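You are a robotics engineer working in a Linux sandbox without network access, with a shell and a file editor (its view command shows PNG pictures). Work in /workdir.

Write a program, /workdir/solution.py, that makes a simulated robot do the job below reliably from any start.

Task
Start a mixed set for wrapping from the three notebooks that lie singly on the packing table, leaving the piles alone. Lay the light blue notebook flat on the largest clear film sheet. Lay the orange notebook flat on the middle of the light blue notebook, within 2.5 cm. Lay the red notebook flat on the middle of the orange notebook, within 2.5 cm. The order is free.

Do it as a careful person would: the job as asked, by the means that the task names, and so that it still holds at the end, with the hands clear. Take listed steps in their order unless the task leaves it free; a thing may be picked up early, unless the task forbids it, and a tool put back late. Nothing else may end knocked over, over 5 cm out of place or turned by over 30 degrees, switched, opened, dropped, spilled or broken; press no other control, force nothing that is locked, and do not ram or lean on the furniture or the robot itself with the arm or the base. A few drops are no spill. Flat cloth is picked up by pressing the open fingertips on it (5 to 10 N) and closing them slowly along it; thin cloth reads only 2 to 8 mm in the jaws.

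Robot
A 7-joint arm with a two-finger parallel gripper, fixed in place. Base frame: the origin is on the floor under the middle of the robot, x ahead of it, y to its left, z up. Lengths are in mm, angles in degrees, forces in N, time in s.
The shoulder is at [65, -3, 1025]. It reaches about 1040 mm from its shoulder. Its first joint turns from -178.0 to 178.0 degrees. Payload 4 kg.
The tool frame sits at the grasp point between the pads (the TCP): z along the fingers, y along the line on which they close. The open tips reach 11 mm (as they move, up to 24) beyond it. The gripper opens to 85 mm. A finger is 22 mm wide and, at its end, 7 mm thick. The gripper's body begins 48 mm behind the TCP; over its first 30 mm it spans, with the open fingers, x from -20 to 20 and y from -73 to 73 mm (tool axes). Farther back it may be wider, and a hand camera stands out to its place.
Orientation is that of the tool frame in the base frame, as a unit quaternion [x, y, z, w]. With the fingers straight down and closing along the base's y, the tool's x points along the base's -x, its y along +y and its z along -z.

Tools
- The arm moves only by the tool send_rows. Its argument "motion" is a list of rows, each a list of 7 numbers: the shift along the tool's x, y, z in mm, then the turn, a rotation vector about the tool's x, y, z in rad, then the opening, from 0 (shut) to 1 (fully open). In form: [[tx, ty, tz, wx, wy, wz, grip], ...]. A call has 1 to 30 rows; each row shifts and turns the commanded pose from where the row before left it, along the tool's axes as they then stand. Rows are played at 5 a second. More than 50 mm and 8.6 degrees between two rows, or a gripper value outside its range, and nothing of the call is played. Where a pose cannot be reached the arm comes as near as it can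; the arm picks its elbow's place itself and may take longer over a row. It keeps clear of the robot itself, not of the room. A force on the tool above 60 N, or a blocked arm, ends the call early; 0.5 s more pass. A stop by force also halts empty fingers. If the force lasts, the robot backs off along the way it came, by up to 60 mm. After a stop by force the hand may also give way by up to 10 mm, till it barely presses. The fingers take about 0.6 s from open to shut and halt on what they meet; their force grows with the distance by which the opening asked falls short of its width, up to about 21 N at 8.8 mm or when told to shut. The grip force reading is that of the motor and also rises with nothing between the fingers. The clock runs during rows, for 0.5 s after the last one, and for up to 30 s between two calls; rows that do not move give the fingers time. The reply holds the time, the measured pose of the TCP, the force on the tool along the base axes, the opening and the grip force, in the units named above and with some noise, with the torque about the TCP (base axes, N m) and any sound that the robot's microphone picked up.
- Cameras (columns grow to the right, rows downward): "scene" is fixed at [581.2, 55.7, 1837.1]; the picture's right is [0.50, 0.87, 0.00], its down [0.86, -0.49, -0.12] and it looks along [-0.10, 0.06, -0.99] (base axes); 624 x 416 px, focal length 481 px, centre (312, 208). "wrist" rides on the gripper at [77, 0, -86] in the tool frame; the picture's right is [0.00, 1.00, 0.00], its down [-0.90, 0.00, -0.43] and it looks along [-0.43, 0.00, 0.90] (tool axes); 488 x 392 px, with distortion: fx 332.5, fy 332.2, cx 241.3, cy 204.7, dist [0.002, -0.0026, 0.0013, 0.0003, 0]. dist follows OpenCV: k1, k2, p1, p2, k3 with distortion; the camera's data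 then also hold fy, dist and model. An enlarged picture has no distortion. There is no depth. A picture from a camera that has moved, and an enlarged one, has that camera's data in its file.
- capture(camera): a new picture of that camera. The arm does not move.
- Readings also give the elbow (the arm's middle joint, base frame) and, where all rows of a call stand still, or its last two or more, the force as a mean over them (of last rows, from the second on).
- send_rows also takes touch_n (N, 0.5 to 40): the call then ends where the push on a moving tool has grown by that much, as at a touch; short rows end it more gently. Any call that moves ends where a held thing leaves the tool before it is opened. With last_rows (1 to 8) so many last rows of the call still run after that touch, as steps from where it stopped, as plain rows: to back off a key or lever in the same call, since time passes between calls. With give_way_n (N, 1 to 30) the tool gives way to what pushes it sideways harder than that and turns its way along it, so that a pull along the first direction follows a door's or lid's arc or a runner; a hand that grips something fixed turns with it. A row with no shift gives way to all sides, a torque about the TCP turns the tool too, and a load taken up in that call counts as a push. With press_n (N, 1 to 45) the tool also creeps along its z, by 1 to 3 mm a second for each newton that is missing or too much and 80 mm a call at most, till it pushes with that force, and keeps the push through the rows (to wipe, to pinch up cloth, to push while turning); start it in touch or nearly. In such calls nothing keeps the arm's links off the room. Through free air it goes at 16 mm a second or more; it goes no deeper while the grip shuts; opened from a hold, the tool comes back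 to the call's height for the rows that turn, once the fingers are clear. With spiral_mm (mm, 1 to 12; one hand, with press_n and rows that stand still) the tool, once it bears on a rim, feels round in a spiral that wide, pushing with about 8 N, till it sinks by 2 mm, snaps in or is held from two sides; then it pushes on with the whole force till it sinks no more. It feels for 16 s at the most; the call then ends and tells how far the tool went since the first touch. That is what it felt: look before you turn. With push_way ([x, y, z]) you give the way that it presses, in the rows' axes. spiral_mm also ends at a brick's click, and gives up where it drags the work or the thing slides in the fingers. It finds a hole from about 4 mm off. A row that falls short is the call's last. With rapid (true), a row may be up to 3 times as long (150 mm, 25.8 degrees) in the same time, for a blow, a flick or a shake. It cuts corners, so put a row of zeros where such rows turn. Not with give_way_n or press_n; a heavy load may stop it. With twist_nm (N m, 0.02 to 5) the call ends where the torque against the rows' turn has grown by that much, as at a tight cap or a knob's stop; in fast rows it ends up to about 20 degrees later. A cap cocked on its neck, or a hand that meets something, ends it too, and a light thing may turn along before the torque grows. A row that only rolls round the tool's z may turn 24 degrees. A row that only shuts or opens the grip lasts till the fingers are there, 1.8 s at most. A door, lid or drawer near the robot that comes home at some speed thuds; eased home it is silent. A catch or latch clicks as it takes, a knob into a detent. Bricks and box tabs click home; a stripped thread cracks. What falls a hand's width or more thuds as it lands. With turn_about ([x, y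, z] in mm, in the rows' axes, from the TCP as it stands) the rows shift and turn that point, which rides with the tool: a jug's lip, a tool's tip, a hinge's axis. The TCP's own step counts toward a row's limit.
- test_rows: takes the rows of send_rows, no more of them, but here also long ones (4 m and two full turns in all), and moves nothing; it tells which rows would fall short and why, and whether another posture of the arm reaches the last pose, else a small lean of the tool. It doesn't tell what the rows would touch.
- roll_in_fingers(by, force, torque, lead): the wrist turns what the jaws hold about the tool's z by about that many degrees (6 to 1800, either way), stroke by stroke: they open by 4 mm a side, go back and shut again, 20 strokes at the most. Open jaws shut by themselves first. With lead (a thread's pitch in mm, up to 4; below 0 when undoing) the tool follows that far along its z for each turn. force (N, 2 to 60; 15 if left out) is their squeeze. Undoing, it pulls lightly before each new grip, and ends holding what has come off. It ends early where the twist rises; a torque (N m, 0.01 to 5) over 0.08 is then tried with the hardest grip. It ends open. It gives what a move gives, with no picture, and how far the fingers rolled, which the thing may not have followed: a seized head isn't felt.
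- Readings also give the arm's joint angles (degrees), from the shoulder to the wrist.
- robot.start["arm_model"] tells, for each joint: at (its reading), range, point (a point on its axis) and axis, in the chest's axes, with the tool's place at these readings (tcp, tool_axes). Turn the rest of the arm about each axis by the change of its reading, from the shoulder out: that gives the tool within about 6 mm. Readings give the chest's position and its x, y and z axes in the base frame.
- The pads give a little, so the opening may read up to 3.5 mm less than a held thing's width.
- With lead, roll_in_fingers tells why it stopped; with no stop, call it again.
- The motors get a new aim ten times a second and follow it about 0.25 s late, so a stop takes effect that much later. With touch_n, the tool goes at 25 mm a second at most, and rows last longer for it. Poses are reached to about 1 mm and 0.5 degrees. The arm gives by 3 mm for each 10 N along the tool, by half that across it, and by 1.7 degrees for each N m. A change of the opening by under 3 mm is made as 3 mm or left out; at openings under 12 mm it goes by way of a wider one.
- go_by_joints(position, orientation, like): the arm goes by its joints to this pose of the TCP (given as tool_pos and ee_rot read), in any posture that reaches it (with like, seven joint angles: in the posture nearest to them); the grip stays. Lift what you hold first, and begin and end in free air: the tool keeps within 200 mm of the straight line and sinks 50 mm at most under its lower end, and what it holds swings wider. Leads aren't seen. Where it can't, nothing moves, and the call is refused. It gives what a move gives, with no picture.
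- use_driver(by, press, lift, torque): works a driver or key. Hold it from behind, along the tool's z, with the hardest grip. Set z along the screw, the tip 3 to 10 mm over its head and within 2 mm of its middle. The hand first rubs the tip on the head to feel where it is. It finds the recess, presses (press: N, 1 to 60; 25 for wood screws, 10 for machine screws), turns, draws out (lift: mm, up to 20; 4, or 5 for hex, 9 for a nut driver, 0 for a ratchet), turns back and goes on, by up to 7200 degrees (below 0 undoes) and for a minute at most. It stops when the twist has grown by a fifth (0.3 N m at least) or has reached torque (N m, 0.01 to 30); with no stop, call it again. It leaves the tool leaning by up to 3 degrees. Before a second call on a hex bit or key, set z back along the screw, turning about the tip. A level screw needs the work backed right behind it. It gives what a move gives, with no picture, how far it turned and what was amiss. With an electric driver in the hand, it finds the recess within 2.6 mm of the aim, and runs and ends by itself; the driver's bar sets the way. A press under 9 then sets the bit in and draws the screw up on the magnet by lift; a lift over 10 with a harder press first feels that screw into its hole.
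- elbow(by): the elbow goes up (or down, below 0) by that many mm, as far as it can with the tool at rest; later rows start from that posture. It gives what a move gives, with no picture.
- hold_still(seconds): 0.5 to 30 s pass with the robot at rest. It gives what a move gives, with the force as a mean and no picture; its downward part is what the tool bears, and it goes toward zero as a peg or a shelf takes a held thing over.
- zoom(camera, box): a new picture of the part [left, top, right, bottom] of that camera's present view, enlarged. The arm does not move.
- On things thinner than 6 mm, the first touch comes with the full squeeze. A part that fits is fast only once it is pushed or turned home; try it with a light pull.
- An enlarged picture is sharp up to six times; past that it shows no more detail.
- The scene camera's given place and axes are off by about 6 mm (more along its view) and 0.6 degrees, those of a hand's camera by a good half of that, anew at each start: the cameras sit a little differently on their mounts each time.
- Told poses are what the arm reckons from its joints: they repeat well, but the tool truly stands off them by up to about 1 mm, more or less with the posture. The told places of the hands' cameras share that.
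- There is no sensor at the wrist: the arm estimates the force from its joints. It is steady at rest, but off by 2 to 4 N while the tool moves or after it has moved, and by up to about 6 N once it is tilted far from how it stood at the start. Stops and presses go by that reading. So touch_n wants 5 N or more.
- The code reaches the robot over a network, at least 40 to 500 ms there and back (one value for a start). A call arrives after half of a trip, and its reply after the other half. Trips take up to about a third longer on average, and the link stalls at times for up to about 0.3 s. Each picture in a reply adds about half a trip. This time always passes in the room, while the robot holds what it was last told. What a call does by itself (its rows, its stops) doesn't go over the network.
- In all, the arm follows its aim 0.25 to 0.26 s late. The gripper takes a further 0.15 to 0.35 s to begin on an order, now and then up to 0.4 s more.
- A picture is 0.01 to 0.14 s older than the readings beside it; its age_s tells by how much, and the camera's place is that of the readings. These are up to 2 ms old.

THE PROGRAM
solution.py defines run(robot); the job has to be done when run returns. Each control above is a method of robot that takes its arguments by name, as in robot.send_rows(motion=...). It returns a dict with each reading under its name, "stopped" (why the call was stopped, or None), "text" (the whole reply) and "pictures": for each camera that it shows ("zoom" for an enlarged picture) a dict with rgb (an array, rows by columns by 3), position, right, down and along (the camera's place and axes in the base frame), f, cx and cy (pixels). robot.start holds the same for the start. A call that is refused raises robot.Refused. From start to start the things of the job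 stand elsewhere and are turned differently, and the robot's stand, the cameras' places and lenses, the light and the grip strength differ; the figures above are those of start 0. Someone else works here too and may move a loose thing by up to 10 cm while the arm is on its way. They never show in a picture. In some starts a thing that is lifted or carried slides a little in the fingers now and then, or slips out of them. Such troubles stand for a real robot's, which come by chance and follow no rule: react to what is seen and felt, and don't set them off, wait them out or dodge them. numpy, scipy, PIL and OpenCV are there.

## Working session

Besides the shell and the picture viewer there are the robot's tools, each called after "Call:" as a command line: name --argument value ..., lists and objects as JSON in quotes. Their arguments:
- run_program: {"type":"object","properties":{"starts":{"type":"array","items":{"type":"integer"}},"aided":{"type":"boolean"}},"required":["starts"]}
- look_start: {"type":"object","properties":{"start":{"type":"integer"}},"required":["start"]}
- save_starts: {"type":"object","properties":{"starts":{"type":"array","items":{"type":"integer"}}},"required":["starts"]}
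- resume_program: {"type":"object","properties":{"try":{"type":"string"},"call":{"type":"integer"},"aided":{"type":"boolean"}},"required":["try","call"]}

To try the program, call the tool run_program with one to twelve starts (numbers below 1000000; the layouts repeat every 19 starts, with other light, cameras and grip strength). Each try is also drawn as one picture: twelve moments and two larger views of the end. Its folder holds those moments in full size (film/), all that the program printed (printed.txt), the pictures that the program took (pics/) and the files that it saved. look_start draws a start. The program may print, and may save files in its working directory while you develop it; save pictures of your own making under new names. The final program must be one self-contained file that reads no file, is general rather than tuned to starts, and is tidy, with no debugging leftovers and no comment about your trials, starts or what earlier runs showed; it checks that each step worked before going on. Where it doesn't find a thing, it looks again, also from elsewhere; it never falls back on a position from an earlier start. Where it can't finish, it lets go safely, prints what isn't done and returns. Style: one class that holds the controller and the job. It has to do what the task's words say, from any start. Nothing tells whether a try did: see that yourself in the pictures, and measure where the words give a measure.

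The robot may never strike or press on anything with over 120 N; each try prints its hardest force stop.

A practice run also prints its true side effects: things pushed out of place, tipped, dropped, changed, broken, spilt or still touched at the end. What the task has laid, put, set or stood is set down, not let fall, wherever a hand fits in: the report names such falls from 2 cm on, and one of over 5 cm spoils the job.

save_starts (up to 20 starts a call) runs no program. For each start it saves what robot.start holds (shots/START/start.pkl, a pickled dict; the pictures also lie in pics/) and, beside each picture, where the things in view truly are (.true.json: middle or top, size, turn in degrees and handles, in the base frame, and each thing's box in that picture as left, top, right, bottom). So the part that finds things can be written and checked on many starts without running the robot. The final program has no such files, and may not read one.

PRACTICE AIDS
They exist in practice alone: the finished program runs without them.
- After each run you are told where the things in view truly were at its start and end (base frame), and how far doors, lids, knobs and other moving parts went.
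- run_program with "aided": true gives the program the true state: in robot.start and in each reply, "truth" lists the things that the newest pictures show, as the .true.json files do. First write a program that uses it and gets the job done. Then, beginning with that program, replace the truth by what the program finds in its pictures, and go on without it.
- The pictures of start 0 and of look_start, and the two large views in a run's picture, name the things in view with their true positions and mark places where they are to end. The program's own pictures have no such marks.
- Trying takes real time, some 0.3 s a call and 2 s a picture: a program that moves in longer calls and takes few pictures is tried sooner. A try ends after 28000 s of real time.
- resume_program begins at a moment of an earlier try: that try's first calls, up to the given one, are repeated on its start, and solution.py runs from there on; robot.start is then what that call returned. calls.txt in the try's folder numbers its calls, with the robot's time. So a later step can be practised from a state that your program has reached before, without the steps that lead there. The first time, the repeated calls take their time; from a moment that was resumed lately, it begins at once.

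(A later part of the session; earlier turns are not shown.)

Call:
run_program --starts '[19,20,22,23,28,10,15,35]' --aided true

```text
start 19: the program ran to its end; ended at 20 s after 12 calls; force stops 0; side effects: none; picture: runs/009_start19/film.png
truly, at the start (base frame, mm): light blue notebook middle [562.0, 105.0, 763.0], turned 170.0 degrees; wrapping film middle [625.0, -208.0, 760.0], its own corners [[422.0, -28.0, 760.0], [487.0, -442.0, 760.0], [828.0, -389.0, 760.0], [763.0, 26.0, 760.0]], 100% lying open; orange notebook middle [662.0, 342.0, 764.0], turned -90.0 degrees; red notebook middle [645.0, 590.0, 764.0], turned -90.0 degrees; cover of the light blue notebook middle [558.0, 106.0, 767.0], turned to -0.0 degrees (shut 0.0, open 170.0)
truly, at the end (base frame, mm): light blue notebook middle [562.0, 105.0, 763.0], turned 170.0 degrees; wrapping film middle [625.0, -208.0, 760.0], its own corners [[422.0, -28.0, 760.0], [487.0, -442.0, 760.0], [828.0, -389.0, 760.0], [763.0, 26.0, 760.0]], 100% lying open; orange notebook middle [662.0, 342.0, 764.0], turned -90.0 degrees; red notebook middle [645.0, 590.0, 764.0], turned -90.0 degrees
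truly, parts that move: cover of the light blue notebook turns from 0 (shut) to 170 (open) degrees: -0 at the start, -0 to -0 on the way, -0 at the end
 t 7.4 p [ 493.3 -159.9 1199. ] z [0.398, -0.148, -0.905] F [-1.0, 0.7, -1.0] w 85.2 0.0 q [-41.4, 3.3, -22.6, 80.6, 1.9, 71.2, -1.2] stop None
 t 10.7 p [522.6  97.3 963.3] z [0.17, 0.039, -0.985] F [-0.9, 0.8, -0.4] w 85.2 0.0 q [-10.5, 23.2, -30.7, 98.1, 15.6, 52.5, -14.0] stop None
 t 12.9 p [610.8 312.5 954.7] z [0.228, 0.123, -0.966] F [-1.9, -0.4, 0.1] w 85.2 0.0 q [14.4, 41.0, -29.4, 71.1, 24.3, 58.3, -16.0] stop None
 t 14.6 p [551.4 497.5 920. ] z [0.438, 0.448, -0.779] F [-0.9, 0.7, -0.1] w 85.2 0.0 q [34.1, 39.6, -18.0, 89.9, 40.8, 16.0, -34.8] stop None
 t 17.7 p [421.  479.9 964. ] z [0.002, -0.004, -1.0] F [-0.2, -0.2, -0.3] w 85.2 0.0 q [45.4, 45.3, -18.0, 55.6, 13.1, 81.0, -60.2] stop None
 t 19.4 p [ 249.4  480.  1000.8] z [0.006, 0.002, -1.0] F [-0.3, 0.2, -0.8] w 85.2 0.1 q [51.3, 33.4, -30.6, 73.7, 17.0, 77.1, -41.3] stop None

start 20: the program ran to its end; ended at 19 s after 12 calls; force stops 0; side effects: none; picture: runs/009_start20/film.png
truly, at the start (base frame, mm): light blue notebook middle [478.0, 137.0, 763.0], turned 69.0 degrees; wrapping film middle [575.0, -208.0, 760.0], its own corners [[372.0, -28.0, 760.0], [437.0, -442.0, 760.0], [778.0, -388.0, 760.0], [713.0, 26.0, 760.0]], 100% lying open; orange notebook middle [399.0, 315.0, 764.0], turned -90.0 degrees; red notebook middle [686.0, 404.0, 764.0], turned -90.0 degrees; cover of the light blue notebook middle [479.0, 141.0, 767.0], turned to -0.0 degrees (shut 0.0, open 170.0)
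truly, at the end (base frame, mm): light blue notebook middle [478.0, 137.0, 763.0], turned 69.0 degrees; wrapping film middle [575.0, -208.0, 760.0], its own corners [[372.0, -28.0, 760.0], [437.0, -442.0, 760.0], [778.0, -388.0, 760.0], [713.0, 26.0, 760.0]], 100% lying open; orange notebook middle [399.0, 315.0, 764.0], turned -90.0 degrees; red notebook middle [686.0, 404.0, 764.0], turned -90.0 degrees
truly, parts that move: cover of the light blue notebook turns from 0 (shut) to 170 (open) degrees: -0 at the start, -0 to -0 on the way, -0 at the end
 t 7.1 p [ 445.2 -155.5 1199.1] z [0.391, -0.16, -0.907] F [-0.7, -1.5, 1.6] w 85.2 0.1 q [-37.6, -3.5, -14.0, 87.0, -1.4, 71.5, 1.4] stop None
 t 10.5 p [440.  124.5 961.9] z [0.169, 0.053, -0.984] F [-2.7, 0.2, 0.4] w 85.2 0.1 q [-12.0, 14.5, -36.5, 110.9, 12.9, 47.9, -12.5] stop None
 t 12.2 p [368.8 288.  961.2] z [0.124, 0.115, -0.986] F [-1.5, 0.2, 2.0] w 85.2 0.0 q [9.7, 19.3, -43.0, 106.8, 18.7, 50.3, -18.1] stop None
 t 15.0 p [612.4 356.8 946.3] z [0.345, 0.222, -0.912] F [-1.6, -1.6, 2.4] w 85.2 0.1 q [15.4, 40.0, -31.2, 78.9, 30.6, 44.0, -21.6] stop None
 t 17.1 p [369.3 479.2 965.1] z [0.006, 0.002, -1.0] F [-0.5, -2.6, 0.8] w 85.2 0.1 q [44.9, 41.4, -25.5, 64.8, 17.3, 77.0, -68.4] stop None
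 t 18.8 p [ 249.8  479.5 1001. ] z [0.001, 0.003, -1.0] F [0.2, 0.6, 1.1] w 85.2 0.1 q [48.3, 34.6, -36.2, 73.5, 20.1, 78.0, -43.4] stop None

start 22: the program ran to its end; ended at 21 s after 12 calls; force stops 0; side effects: none; picture: runs/009_start22/film.png
truly, at the start (base frame, mm): light blue notebook middle [514.0, 39.0, 763.0], turned 14.0 degrees; wrapping film middle [675.0, -208.0, 760.0], its own corners [[472.0, -28.0, 760.0], [537.0, -443.0, 760.0], [878.0, -389.0, 760.0], [813.0, 26.0, 760.0]], 100% lying open; orange notebook middle [765.0, 175.0, 764.0], turned -90.0 degrees; red notebook middle [625.0, 602.0, 764.0], turned -90.0 degrees; cover of the light blue notebook middle [518.0, 40.0, 767.0], turned to -0.0 degrees (shut 0.0, open 170.0)
truly, at the end (base frame, mm): light blue notebook middle [514.0, 39.0, 763.0], turned 14.0 degrees; wrapping film middle [675.0, -208.0, 760.0], its own corners [[472.0, -28.0, 760.0], [537.0, -443.0, 760.0], [878.0, -389.0, 760.0], [813.0, 26.0, 760.0]], 100% lying open; orange notebook middle [765.0, 175.0, 764.0], turned -90.0 degrees; red notebook middle [625.0, 602.0, 764.0], turned -90.0 degrees
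truly, parts that move: cover of the light blue notebook turns from 0 (shut) to 170 (open) degrees: -0 at the start, -0 to -0 on the way, -0 at the end
 t 7.4 p [ 542.1 -163.2 1198.9] z [0.401, -0.139, -0.906] F [-1.3, 1.4, 1.6] w 85.2 0.1 q [-34.5, 10.1, -20.1, 73.4, 5.2, 72.2, -3.6] stop None
 t 10.1 p [473.9  37.1 962.6] z [0.179, 0.018, -0.984] F [-0.2, -1.7, 0.0] w 85.2 0.1 q [-17.5, 15.2, -27.6, 108.5, 10.1, 48.1, -10.0] stop None
 t 12.5 p [689.6 156.6 948.2] z [0.34, 0.084, -0.937] F [-1.0, -0.2, 0.2] w 85.2 0.0 q [0.1, 39.4, -25.2, 75.8, 22.6, 48.6, -15.3] stop None
 t 15.4 p [537.9 507.9 921. ] z [0.418, 0.442, -0.794] F [-2.7, -2.2, -0.6] w 85.2 0.0 q [35.7, 39.6, -18.1, 88.7, 37.2, 18.4, -31.2] stop None
 t 18.7 p [470.  480.  964.7] z [0.004, 0.006, -1.0] F [-0.8, -0.1, 2.5] w 85.2 0.1 q [43.1, 49.9, -17.7, 46.0, 13.5, 85.1, -55.6] stop None
 t 21.1 p [ 250.   480.  1000.2] z [0.006, 0.0, -1.0] F [1.0, -1.6, 0.7] w 85.2 0.0 q [51.6, 33.4, -30.0, 73.7, 16.7, 77.0, -41.3] stop None

start 23: the program ran to its end; ended at 20 s after 12 calls; force stops 0; side effects: none; picture: runs/009_start23/film.png
truly, at the start (base frame, mm): light blue notebook middle [731.0, 275.0, 763.0], turned -80.0 degrees; wrapping film middle [675.0, -208.0, 760.0], its own corners [[472.0, -28.0, 760.0], [537.0, -443.0, 760.0], [878.0, -389.0, 760.0], [813.0, 26.0, 760.0]], 100% lying open; orange notebook middle [595.0, 125.0, 764.0], turned -90.0 degrees; red notebook middle [516.0, 392.0, 764.0], turned -90.0 degrees
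truly, at the end (base frame, mm): light blue notebook middle [731.0, 275.0, 763.0], turned -80.0 degrees; wrapping film middle [675.0, -208.0, 760.0], its own corners [[472.0, -28.0, 760.0], [537.0, -443.0, 760.0], [878.0, -389.0, 760.0], [813.0, 26.0, 760.0]], 100% lying open; orange notebook middle [595.0, 125.0, 764.0], turned -90.0 degrees; red notebook middle [516.0, 392.0, 764.0], turned -90.0 degrees
truly, parts that move: cover of the light blue notebook turns from 0 (shut) to 170 (open) degrees: -0 at the start, -0 to -0 on the way, -0 at the end
 t 7.0 p [ 542.4 -162.7 1198.7] z [0.403, -0.137, -0.905] F [0.2, 3.3, -0.5] w 85.3 0.0 q [-34.5, 10.0, -19.9, 73.5, 4.9, 72.0, -3.3] stop None
 t 10.4 p [660.8 246.  951. ] z [0.327, 0.131, -0.936] F [-1.7, 1.8, -0.3] w 85.3 0.1 q [7.0, 39.7, -28.0, 75.5, 25.2, 49.4, -17.7] stop None
 t 12.3 p [555.4 115.2 961.4] z [0.17, 0.042, -0.985] F [-0.1, 1.6, 0.0] w 85.3 0.1 q [-6.6, 27.5, -29.0, 91.6, 16.8, 54.7, -13.7] stop None
 t 14.8 p [486.8 366.3 961.6] z [0.131, 0.116, -0.984] F [-0.7, 1.7, 0.1] w 85.3 0.1 q [19.5, 36.0, -36.3, 80.2, 24.9, 61.1, -18.6] stop None
 t 16.8 p [469.9 480.5 964.9] z [-0.002, -0.004, -1.0] F [-0.5, 1.3, 0.2] w 85.3 0.1 q [41.6, 51.3, -23.2, 44.5, 17.9, 87.0, -57.7] stop None
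 t 19.5 p [250.8 479.1 999.6] z [0.006, 0.002, -1.0] F [-1.1, 1.2, -0.3] w 85.3 0.1 q [48.4, 34.5, -35.9, 73.8, 20.2, 77.6, -43.4] stop None

start 28: the program ran to its end; ended at 18 s after 12 calls; force stops 0; side effects: none; picture: runs/009_start28/film.png
truly, at the start (base frame, mm): light blue notebook middle [665.0, 62.0, 763.0], turned -113.0 degrees; wrapping film middle [725.0, -258.0, 760.0], its own corners [[522.0, -78.0, 760.0], [587.0, -493.0, 760.0], [928.0, -439.0, 760.0], [863.0, -24.0, 760.0]], 100% lying open; orange notebook middle [726.0, 214.0, 764.0], turned -90.0 degrees; red notebook middle [842.0, 328.0, 764.0], turned -90.0 degrees; cover of the light blue notebook middle [664.0, 59.0, 767.0], turned to -0.0 degrees (shut 0.0, open 170.0)
truly, at the end (base frame, mm): light blue notebook middle [665.0, 62.0, 763.0], turned -113.0 degrees; wrapping film middle [725.0, -258.0, 760.0], its own corners [[522.0, -78.0, 760.0], [587.0, -493.0, 760.0], [928.0, -439.0, 760.0], [863.0, -24.0, 760.0]], 100% lying open; orange notebook middle [726.0, 214.0, 764.0], turned -90.0 degrees; red notebook middle [842.0, 328.0, 764.0], turned -90.0 degrees
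truly, parts that move: cover of the light blue notebook turns from 0 (shut) to 170 (open) degrees: -0 at the start, -0 to -0 on the way, -0 at the end
 t 7.4 p [ 594.3 -207.2 1199.2] z [0.391, -0.153, -0.908] F [2.1, -1.3, -1.6] w 85.1 0.2 q [-10.2, 18.6, 18.0, 61.6, -8.0, 75.9, 5.1] stop None
 t 9.9 p [625.9  57.2 960.8] z [0.175, 0.017, -0.984] F [1.8, -1.0, 0.4] w 85.1 0.1 q [9.5, 31.8, 6.3, 80.1, -4.1, 58.1, 3.1] stop None
 t 11.3 p [666.1 195.2 955.3] z [0.272, 0.089, -0.958] F [0.3, -0.6, -1.0] w 85.1 0.1 q [19.1, 36.9, 2.5, 73.3, -2.1, 53.1, 1.8] stop None
 t 12.8 p [713.1 275.2 911.2] z [0.609, 0.256, -0.751] F [1.6, 0.5, -1.3] w 85.1 0.2 q [22.8, 39.4, 0.2, 91.6, -1.9, 7.7, 1.9] stop None
 t 15.3 p [519.7 480.  965.3] z [0.002, -0.002, -1.0] F [0.3, 0.6, -1.3] w 85.1 0.1 q [49.6, 56.4, 14.4, 30.7, -11.8, 93.6, -42.4] stop None
 t 18.2 p [ 252.2  479.5 1000.2] z [-0.001, -0.004, -1.0] F [0.9, 0.3, 0.5] w 85.1 0.0 q [70.3, 30.4, 3.9, 74.0, -2.0, 75.9, -26.5] stop None

start 10: the program ran to its end; ended at 19 s after 12 calls; force stops 0; side effects: none; picture: runs/009_start10/film.png
truly, at the start (base frame, mm): light blue notebook middle [704.0, 119.0, 763.0], turned -147.0 degrees; wrapping film middle [675.0, -208.0, 760.0], its own corners [[472.0, -28.0, 760.0], [537.0, -443.0, 760.0], [878.0, -389.0, 760.0], [813.0, 26.0, 760.0]], 100% lying open; orange notebook middle [556.0, 411.0, 764.0], turned -90.0 degrees; red notebook middle [500.0, 586.0, 764.0], turned -90.0 degrees; cover of the light blue notebook middle [701.0, 117.0, 767.0], turned to -0.0 degrees (shut 0.0, open 170.0)
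truly, at the end (base frame, mm): light blue notebook middle [704.0, 119.0, 763.0], turned -147.0 degrees; wrapping film middle [675.0, -208.0, 760.0], its own corners [[472.0, -28.0, 760.0], [537.0, -443.0, 760.0], [878.0, -389.0, 760.0], [813.0, 26.0, 760.0]], 100% lying open; orange notebook middle [556.0, 411.0, 764.0], turned -90.0 degrees; red notebook middle [500.0, 586.0, 764.0], turned -90.0 degrees
truly, parts that move: cover of the light blue notebook turns from 0 (shut) to 170 (open) degrees: -0 at the start, -0 to -0 on the way, -0 at the end
 t 8.1 p [ 542.  -163.  1199.2] z [0.399, -0.136, -0.907] F [-2.8, 0.1, 0.6] w 85.2 0.0 q [-32.5, 9.9, -17.4, 73.3, 4.4, 72.3, -3.0] stop None
 t 10.8 p [666.2 112.5 962. ] z [0.175, 0.032, -0.984] F [-2.0, -0.2, 1.1] w 85.2 0.1 q [-2.0, 40.6, -24.7, 67.6, 18.5, 65.1, -11.9] stop None
 t 13.1 p [524.8 385.1 961.8] z [0.13, 0.108, -0.986] F [-1.3, -0.4, 1.4] w 85.2 0.0 q [22.9, 40.8, -32.7, 70.0, 24.2, 65.7, -15.8] stop None
 t 14.6 p [452.5 521.1 949.4] z [0.229, 0.301, -0.926] F [-1.5, 0.7, 1.3] w 85.2 0.0 q [35.3, 40.4, -32.5, 77.0, 30.3, 47.7, -20.9] stop None
 t 16.9 p [468.7 480.4 965.4] z [-0.004, 0.008, -1.0] F [-0.7, 1.9, 1.8] w 85.2 0.1 q [41.8, 50.5, -21.5, 45.6, 16.1, 85.9, -57.1] stop None
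 t 18.9 p [250.6 479.3 998.9] z [0.007, -0.002, -1.0] F [0.0, 0.6, 3.4] w 85.2 0.1 q [49.6, 34.2, -33.7, 73.8, 19.0, 77.4, -42.7] stop None

start 15: the program ran to its end; ended at 26 s after 12 calls; force stops 0; side effects: none; picture: runs/009_start15/film.png
truly, at the start (base frame, mm): light blue notebook middle [730.0, 275.0, 763.0], turned -151.0 degrees; wrapping film middle [625.0, -158.0, 760.0], its own corners [[422.0, 22.0, 760.0], [487.0, -392.0, 760.0], [828.0, -338.0, 760.0], [763.0, 76.0, 760.0]], 100% lying open; orange notebook middle [497.0, 100.0, 764.0], turned -90.0 degrees; red notebook middle [545.0, 666.0, 764.0], turned -90.0 degrees
truly, at the end (base frame, mm): light blue notebook middle [730.0, 275.0, 763.0], turned -151.0 degrees; wrapping film middle [625.0, -158.0, 760.0], its own corners [[422.0, 22.0, 760.0], [487.0, -392.0, 760.0], [828.0, -338.0, 760.0], [763.0, 76.0, 760.0]], 100% lying open; orange notebook middle [497.0, 100.0, 764.0], turned -90.0 degrees; red notebook middle [545.0, 666.0, 764.0], turned -90.0 degrees
truly, parts that move: cover of the light blue notebook turns from 0 (shut) to 170 (open) degrees: -0 at the start, -0 to -0 on the way, -0 at the end
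 t 7.0 p [ 490.  -120.1 1199. ] z [0.408, -0.116, -0.906] F [1.6, -0.5, 0.1] w 85.1 0.0 q [-21.2, 0.6, -5.5, 83.2, 0.1, 71.2, -0.1] stop None
 t 11.4 p [657.9 245.4 951.6] z [0.322, 0.136, -0.937] F [1.5, -0.2, 0.6] w 85.1 0.0 q [11.8, 37.7, -18.5, 76.2, 16.1, 47.7, -10.8] stop None
 t 14.9 p [457.9  92.8 959.5] z [0.172, 0.04, -0.984] F [1.2, -0.4, -0.2] w 85.1 0.1 q [-2.8, 13.5, -19.1, 110.2, 6.6, 47.0, -6.5] stop None
 t 19.5 p [471.7 561.8 922.4] z [0.359, 0.493, -0.792] F [1.8, -0.2, 0.0] w 85.1 0.1 q [43.9, 39.0, -15.9, 89.1, 32.6, 17.6, -27.5] stop None
 t 23.4 p [419.3 481.  964. ] z [-0.002, -0.006, -1.0] F [1.0, -1.1, 0.6] w 85.1 0.0 q [48.1, 44.7, -12.0, 55.6, 8.6, 80.7, -58.0] stop None
 t 25.7 p [ 249.8  479.3 1000.1] z [0.007, 0.005, -1.0] F [0.9, 0.3, 0.0] w 85.1 0.0 q [55.3, 31.9, -22.8, 74.4, 12.5, 75.7, -37.9] stop None

start 35: the program ran to its end; ended at 19 s after 12 calls; force stops 0; side effects: none; picture: runs/009_start35/film.png
truly, at the start (base frame, mm): light blue notebook middle [723.0, 37.0, 763.0], turned 41.0 degrees; wrapping film middle [725.0, -208.0, 760.0], its own corners [[522.0, -28.0, 760.0], [587.0, -443.0, 760.0], [928.0, -389.0, 760.0], [863.0, 26.0, 760.0]], 100% lying open; orange notebook middle [802.0, 329.0, 764.0], turned -90.0 degrees; red notebook middle [769.0, 497.0, 764.0], turned -90.0 degrees
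truly, at the end (base frame, mm): light blue notebook middle [723.0, 37.0, 763.0], turned 41.0 degrees; wrapping film middle [725.0, -208.0, 760.0], its own corners [[522.0, -28.0, 760.0], [587.0, -443.0, 760.0], [928.0, -389.0, 760.0], [863.0, 26.0, 760.0]], 100% lying open; orange notebook middle [802.0, 329.0, 764.0], turned -90.0 degrees; red notebook middle [769.0, 497.0, 764.0], turned -90.0 degrees
truly, parts that move: cover of the light blue notebook turns from 0 (shut) to 170 (open) degrees: -0 at the start, -0 to -0 on the way, -0 at the end
 t 7.6 p [ 591.6 -166.6 1199.1] z [0.404, -0.125, -0.906] F [0.2, -2.0, 0.0] w 85.1 0.2 q [-11.5, 15.8, 9.2, 65.2, -3.8, 74.2, 2.7] stop None
 t 10.2 p [680.2  35.9 960.2] z [0.183, 0.011, -0.983] F [1.0, -1.9, -0.7] w 85.1 0.1 q [3.8, 38.6, 1.3, 67.8, -1.1, 63.0, 0.8] stop None
 t 12.4 p [690.4 278.  924.6] z [0.528, 0.23, -0.817] F [2.0, -3.7, 0.6] w 85.1 0.2 q [22.6, 37.3, -1.9, 88.2, 3.8, 19.3, -2.9] stop None
 t 13.9 p [649.8 413.4 903.5] z [0.576, 0.396, -0.715] F [2.6, -1.9, 2.0] w 85.1 0.1 q [35.4, 41.1, 0.5, 92.7, 4.8, 1.9, -5.1] stop None
 t 16.5 p [520.2 479.3 966.5] z [-0.002, 0.006, -1.0] F [0.8, -0.2, -1.0] w 85.1 0.1 q [48.8, 56.0, 11.6, 31.2, -10.0, 93.0, -42.4] stop None
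 t 18.8 p [ 249.4  480.2 1000.3] z [0.001, -0.002, -1.0] F [0.3, -0.4, 0.7] w 85.1 0.2 q [69.1, 30.2, 1.3, 74.3, -0.6, 75.6, -27.8] stop None
```

```bash
cd /workdir
python3 -c "
import pickle,glob,cv2,numpy as np
rows=[]
for f in sorted(glob.glob('runs/009_*/survey.pkl')):
    d=pickle.load(open(f,'rb')); rows.append(d['film']['rgb'][:,:,::-1]); print(f,d['film']['f'],d['film']['cx'],d['film']['cy'],d['film']['dist'].tolist())
cv2.imwrite('dev/o.png',np.vstack([np.hstack(rows[:4]),np.hstack(rows[4:])]))
rows=[]
for f in sorted(glob.glob('runs/009_*/survey.pkl')):
    d=pickle.load(open(f,'rb')); rows.append(np.vstack([cv2.resize(d[k]['rgb'][:,:,::-1],None,fx=.42,fy=.42,interpolation=cv2.INTER_AREA) for k in ('light blue','orange','red','edge')]))
cv2.imwrite('dev/o2.png',np.hstack(rows))
"
```

```text
runs/009_start10/survey.pkl 332.5 241.3 204.7 [0.002, -0.0026, 0.0013, 0.0003, 0.0]
runs/009_start15/survey.pkl 332.5 241.3 204.7 [0.002, -0.0026, 0.0013, 0.0003, 0.0]
runs/009_start19/survey.pkl 332.5 241.3 204.7 [0.002, -0.0026, 0.0013, 0.0003, 0.0]
runs/009_start20/survey.pkl 332.5 241.3 204.7 [0.002, -0.0026, 0.0013, 0.0003, 0.0]
runs/009_start22/survey.pkl 332.5 241.3 204.7 [0.002, -0.0026, 0.0013, 0.0003, 0.0]
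runs/009_start23/survey.pkl 332.5 241.3 204.7 [0.002, -0.0026, 0.0013, 0.0003, 0.0]
runs/009_start28/survey.pkl 332.5 241.3 204.7 [0.002, -0.0026, 0.0013, 0.0003, 0.0]
runs/009_start35/survey.pkl 332.5 241.3 204.7 [0.002, -0.0026, 0.0013, 0.0003, 0.0]
```

View /workdir/dev/o.png

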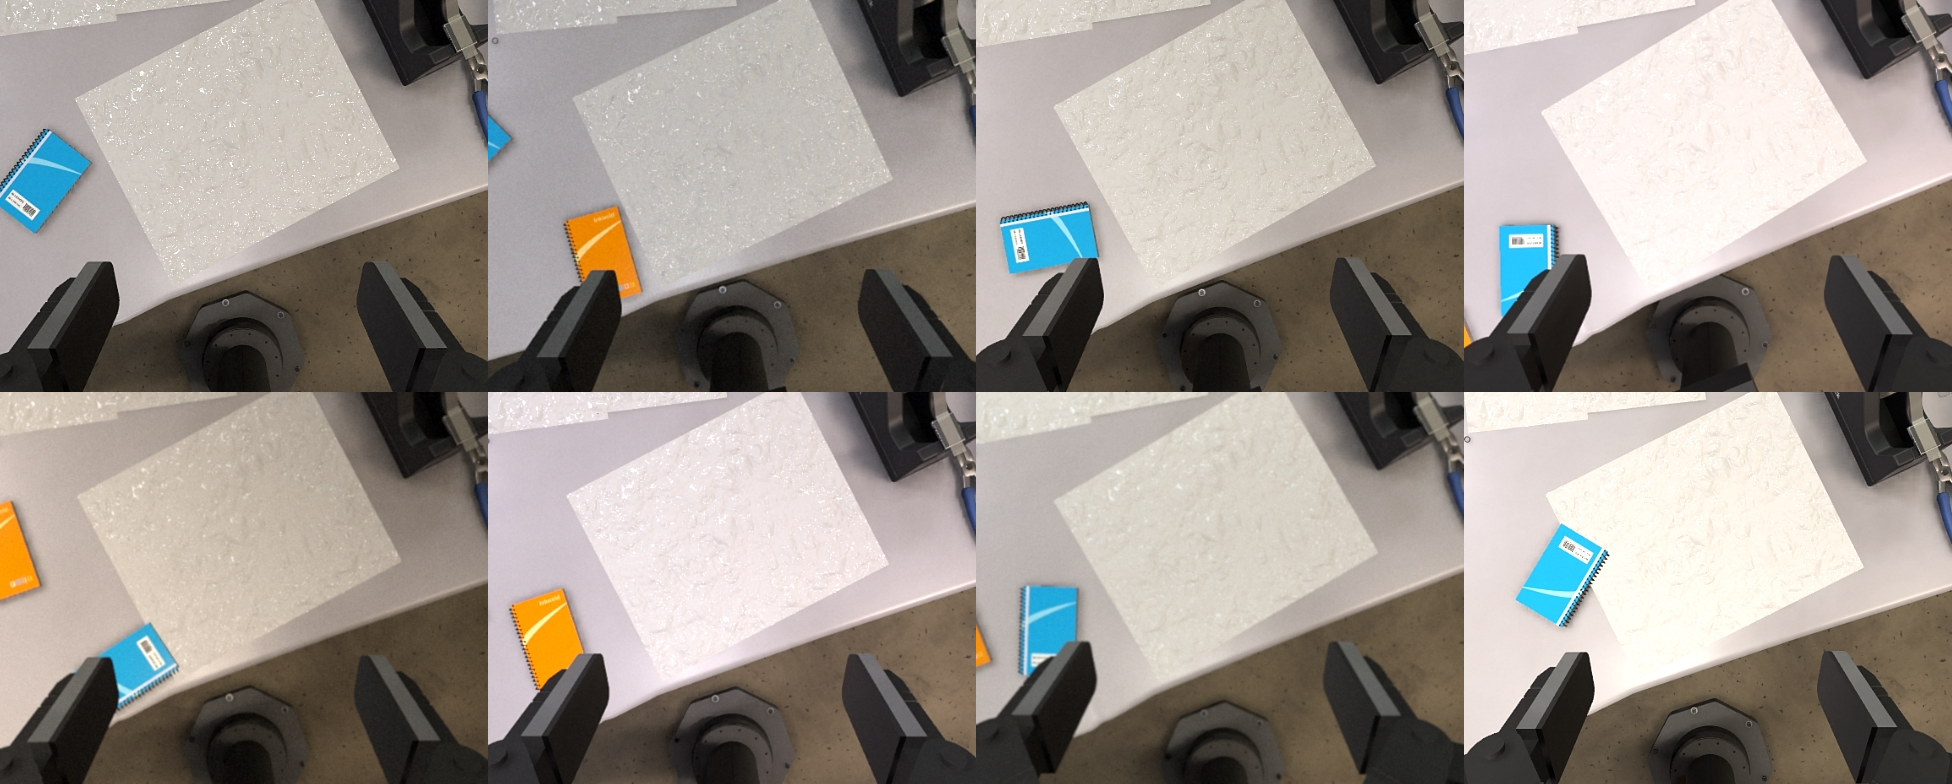

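View /workdir/dev/o2.png

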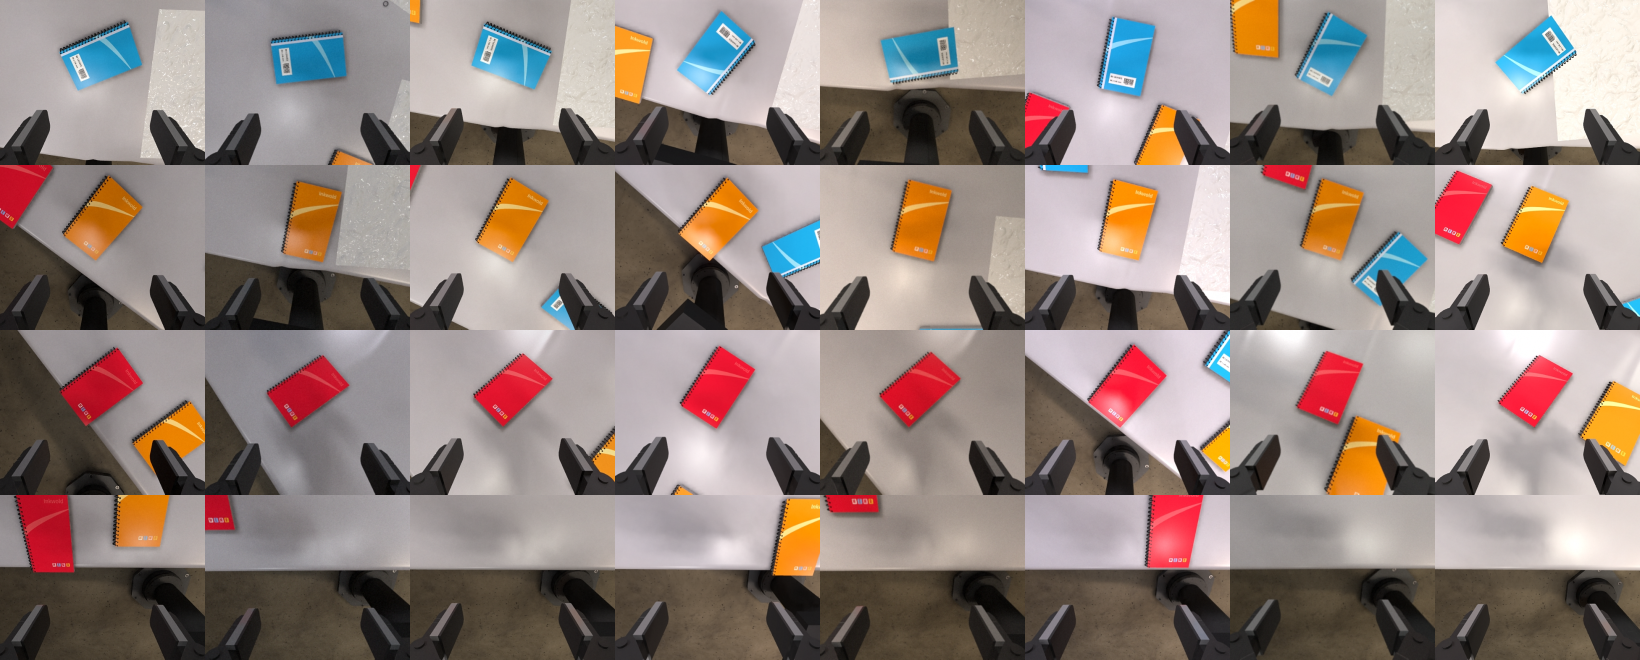

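```bash
cd /workdir; cat > dev/feat.py <<'E'
import pickle,glob,cv2,numpy as np
pics=[pickle.load(open(f'runs/009_start{s}/survey.pkl','rb'))[k] for s,k in ((15,'film'),(22,'film'),(35,'film'),(20,'film'),(15,'scene'),(22,'scene'),(10,'scene'))]
cols=[]
for p in pics:
    im=p['rgb'].astype(np.float32)+1
    L=np.log(cv2.GaussianBlur(im,(0,0),1.5))
    g=L[...,1]-(L[...,0]+L[...,2])/2; yb=L[...,1]-L[...,2]
    l=np.log(im.mean(2)); t=cv2.GaussianBlur(np.minimum(np.abs(cv2.GaussianBlur(l,(0,0),.8)-cv2.GaussianBlur(l,(0,0),2.5)),.03),(0,0),3)
    b=im.mean(2)>110
    f=lambda a,s:np.clip(128+(a-np.median(a[b]))*s,0,255).astype(np.uint8)
    cols.append(np.vstack([cv2.resize(x,(250,190),interpolation=cv2.INTER_AREA) for x in (f(g,2500),f(yb,1500),f(L[...,1],400),f(t,10000))]))
cv2.imwrite('dev/o.png',np.hstack(cols))
E
python3 dev/feat.py
```

```text
(no output)
```

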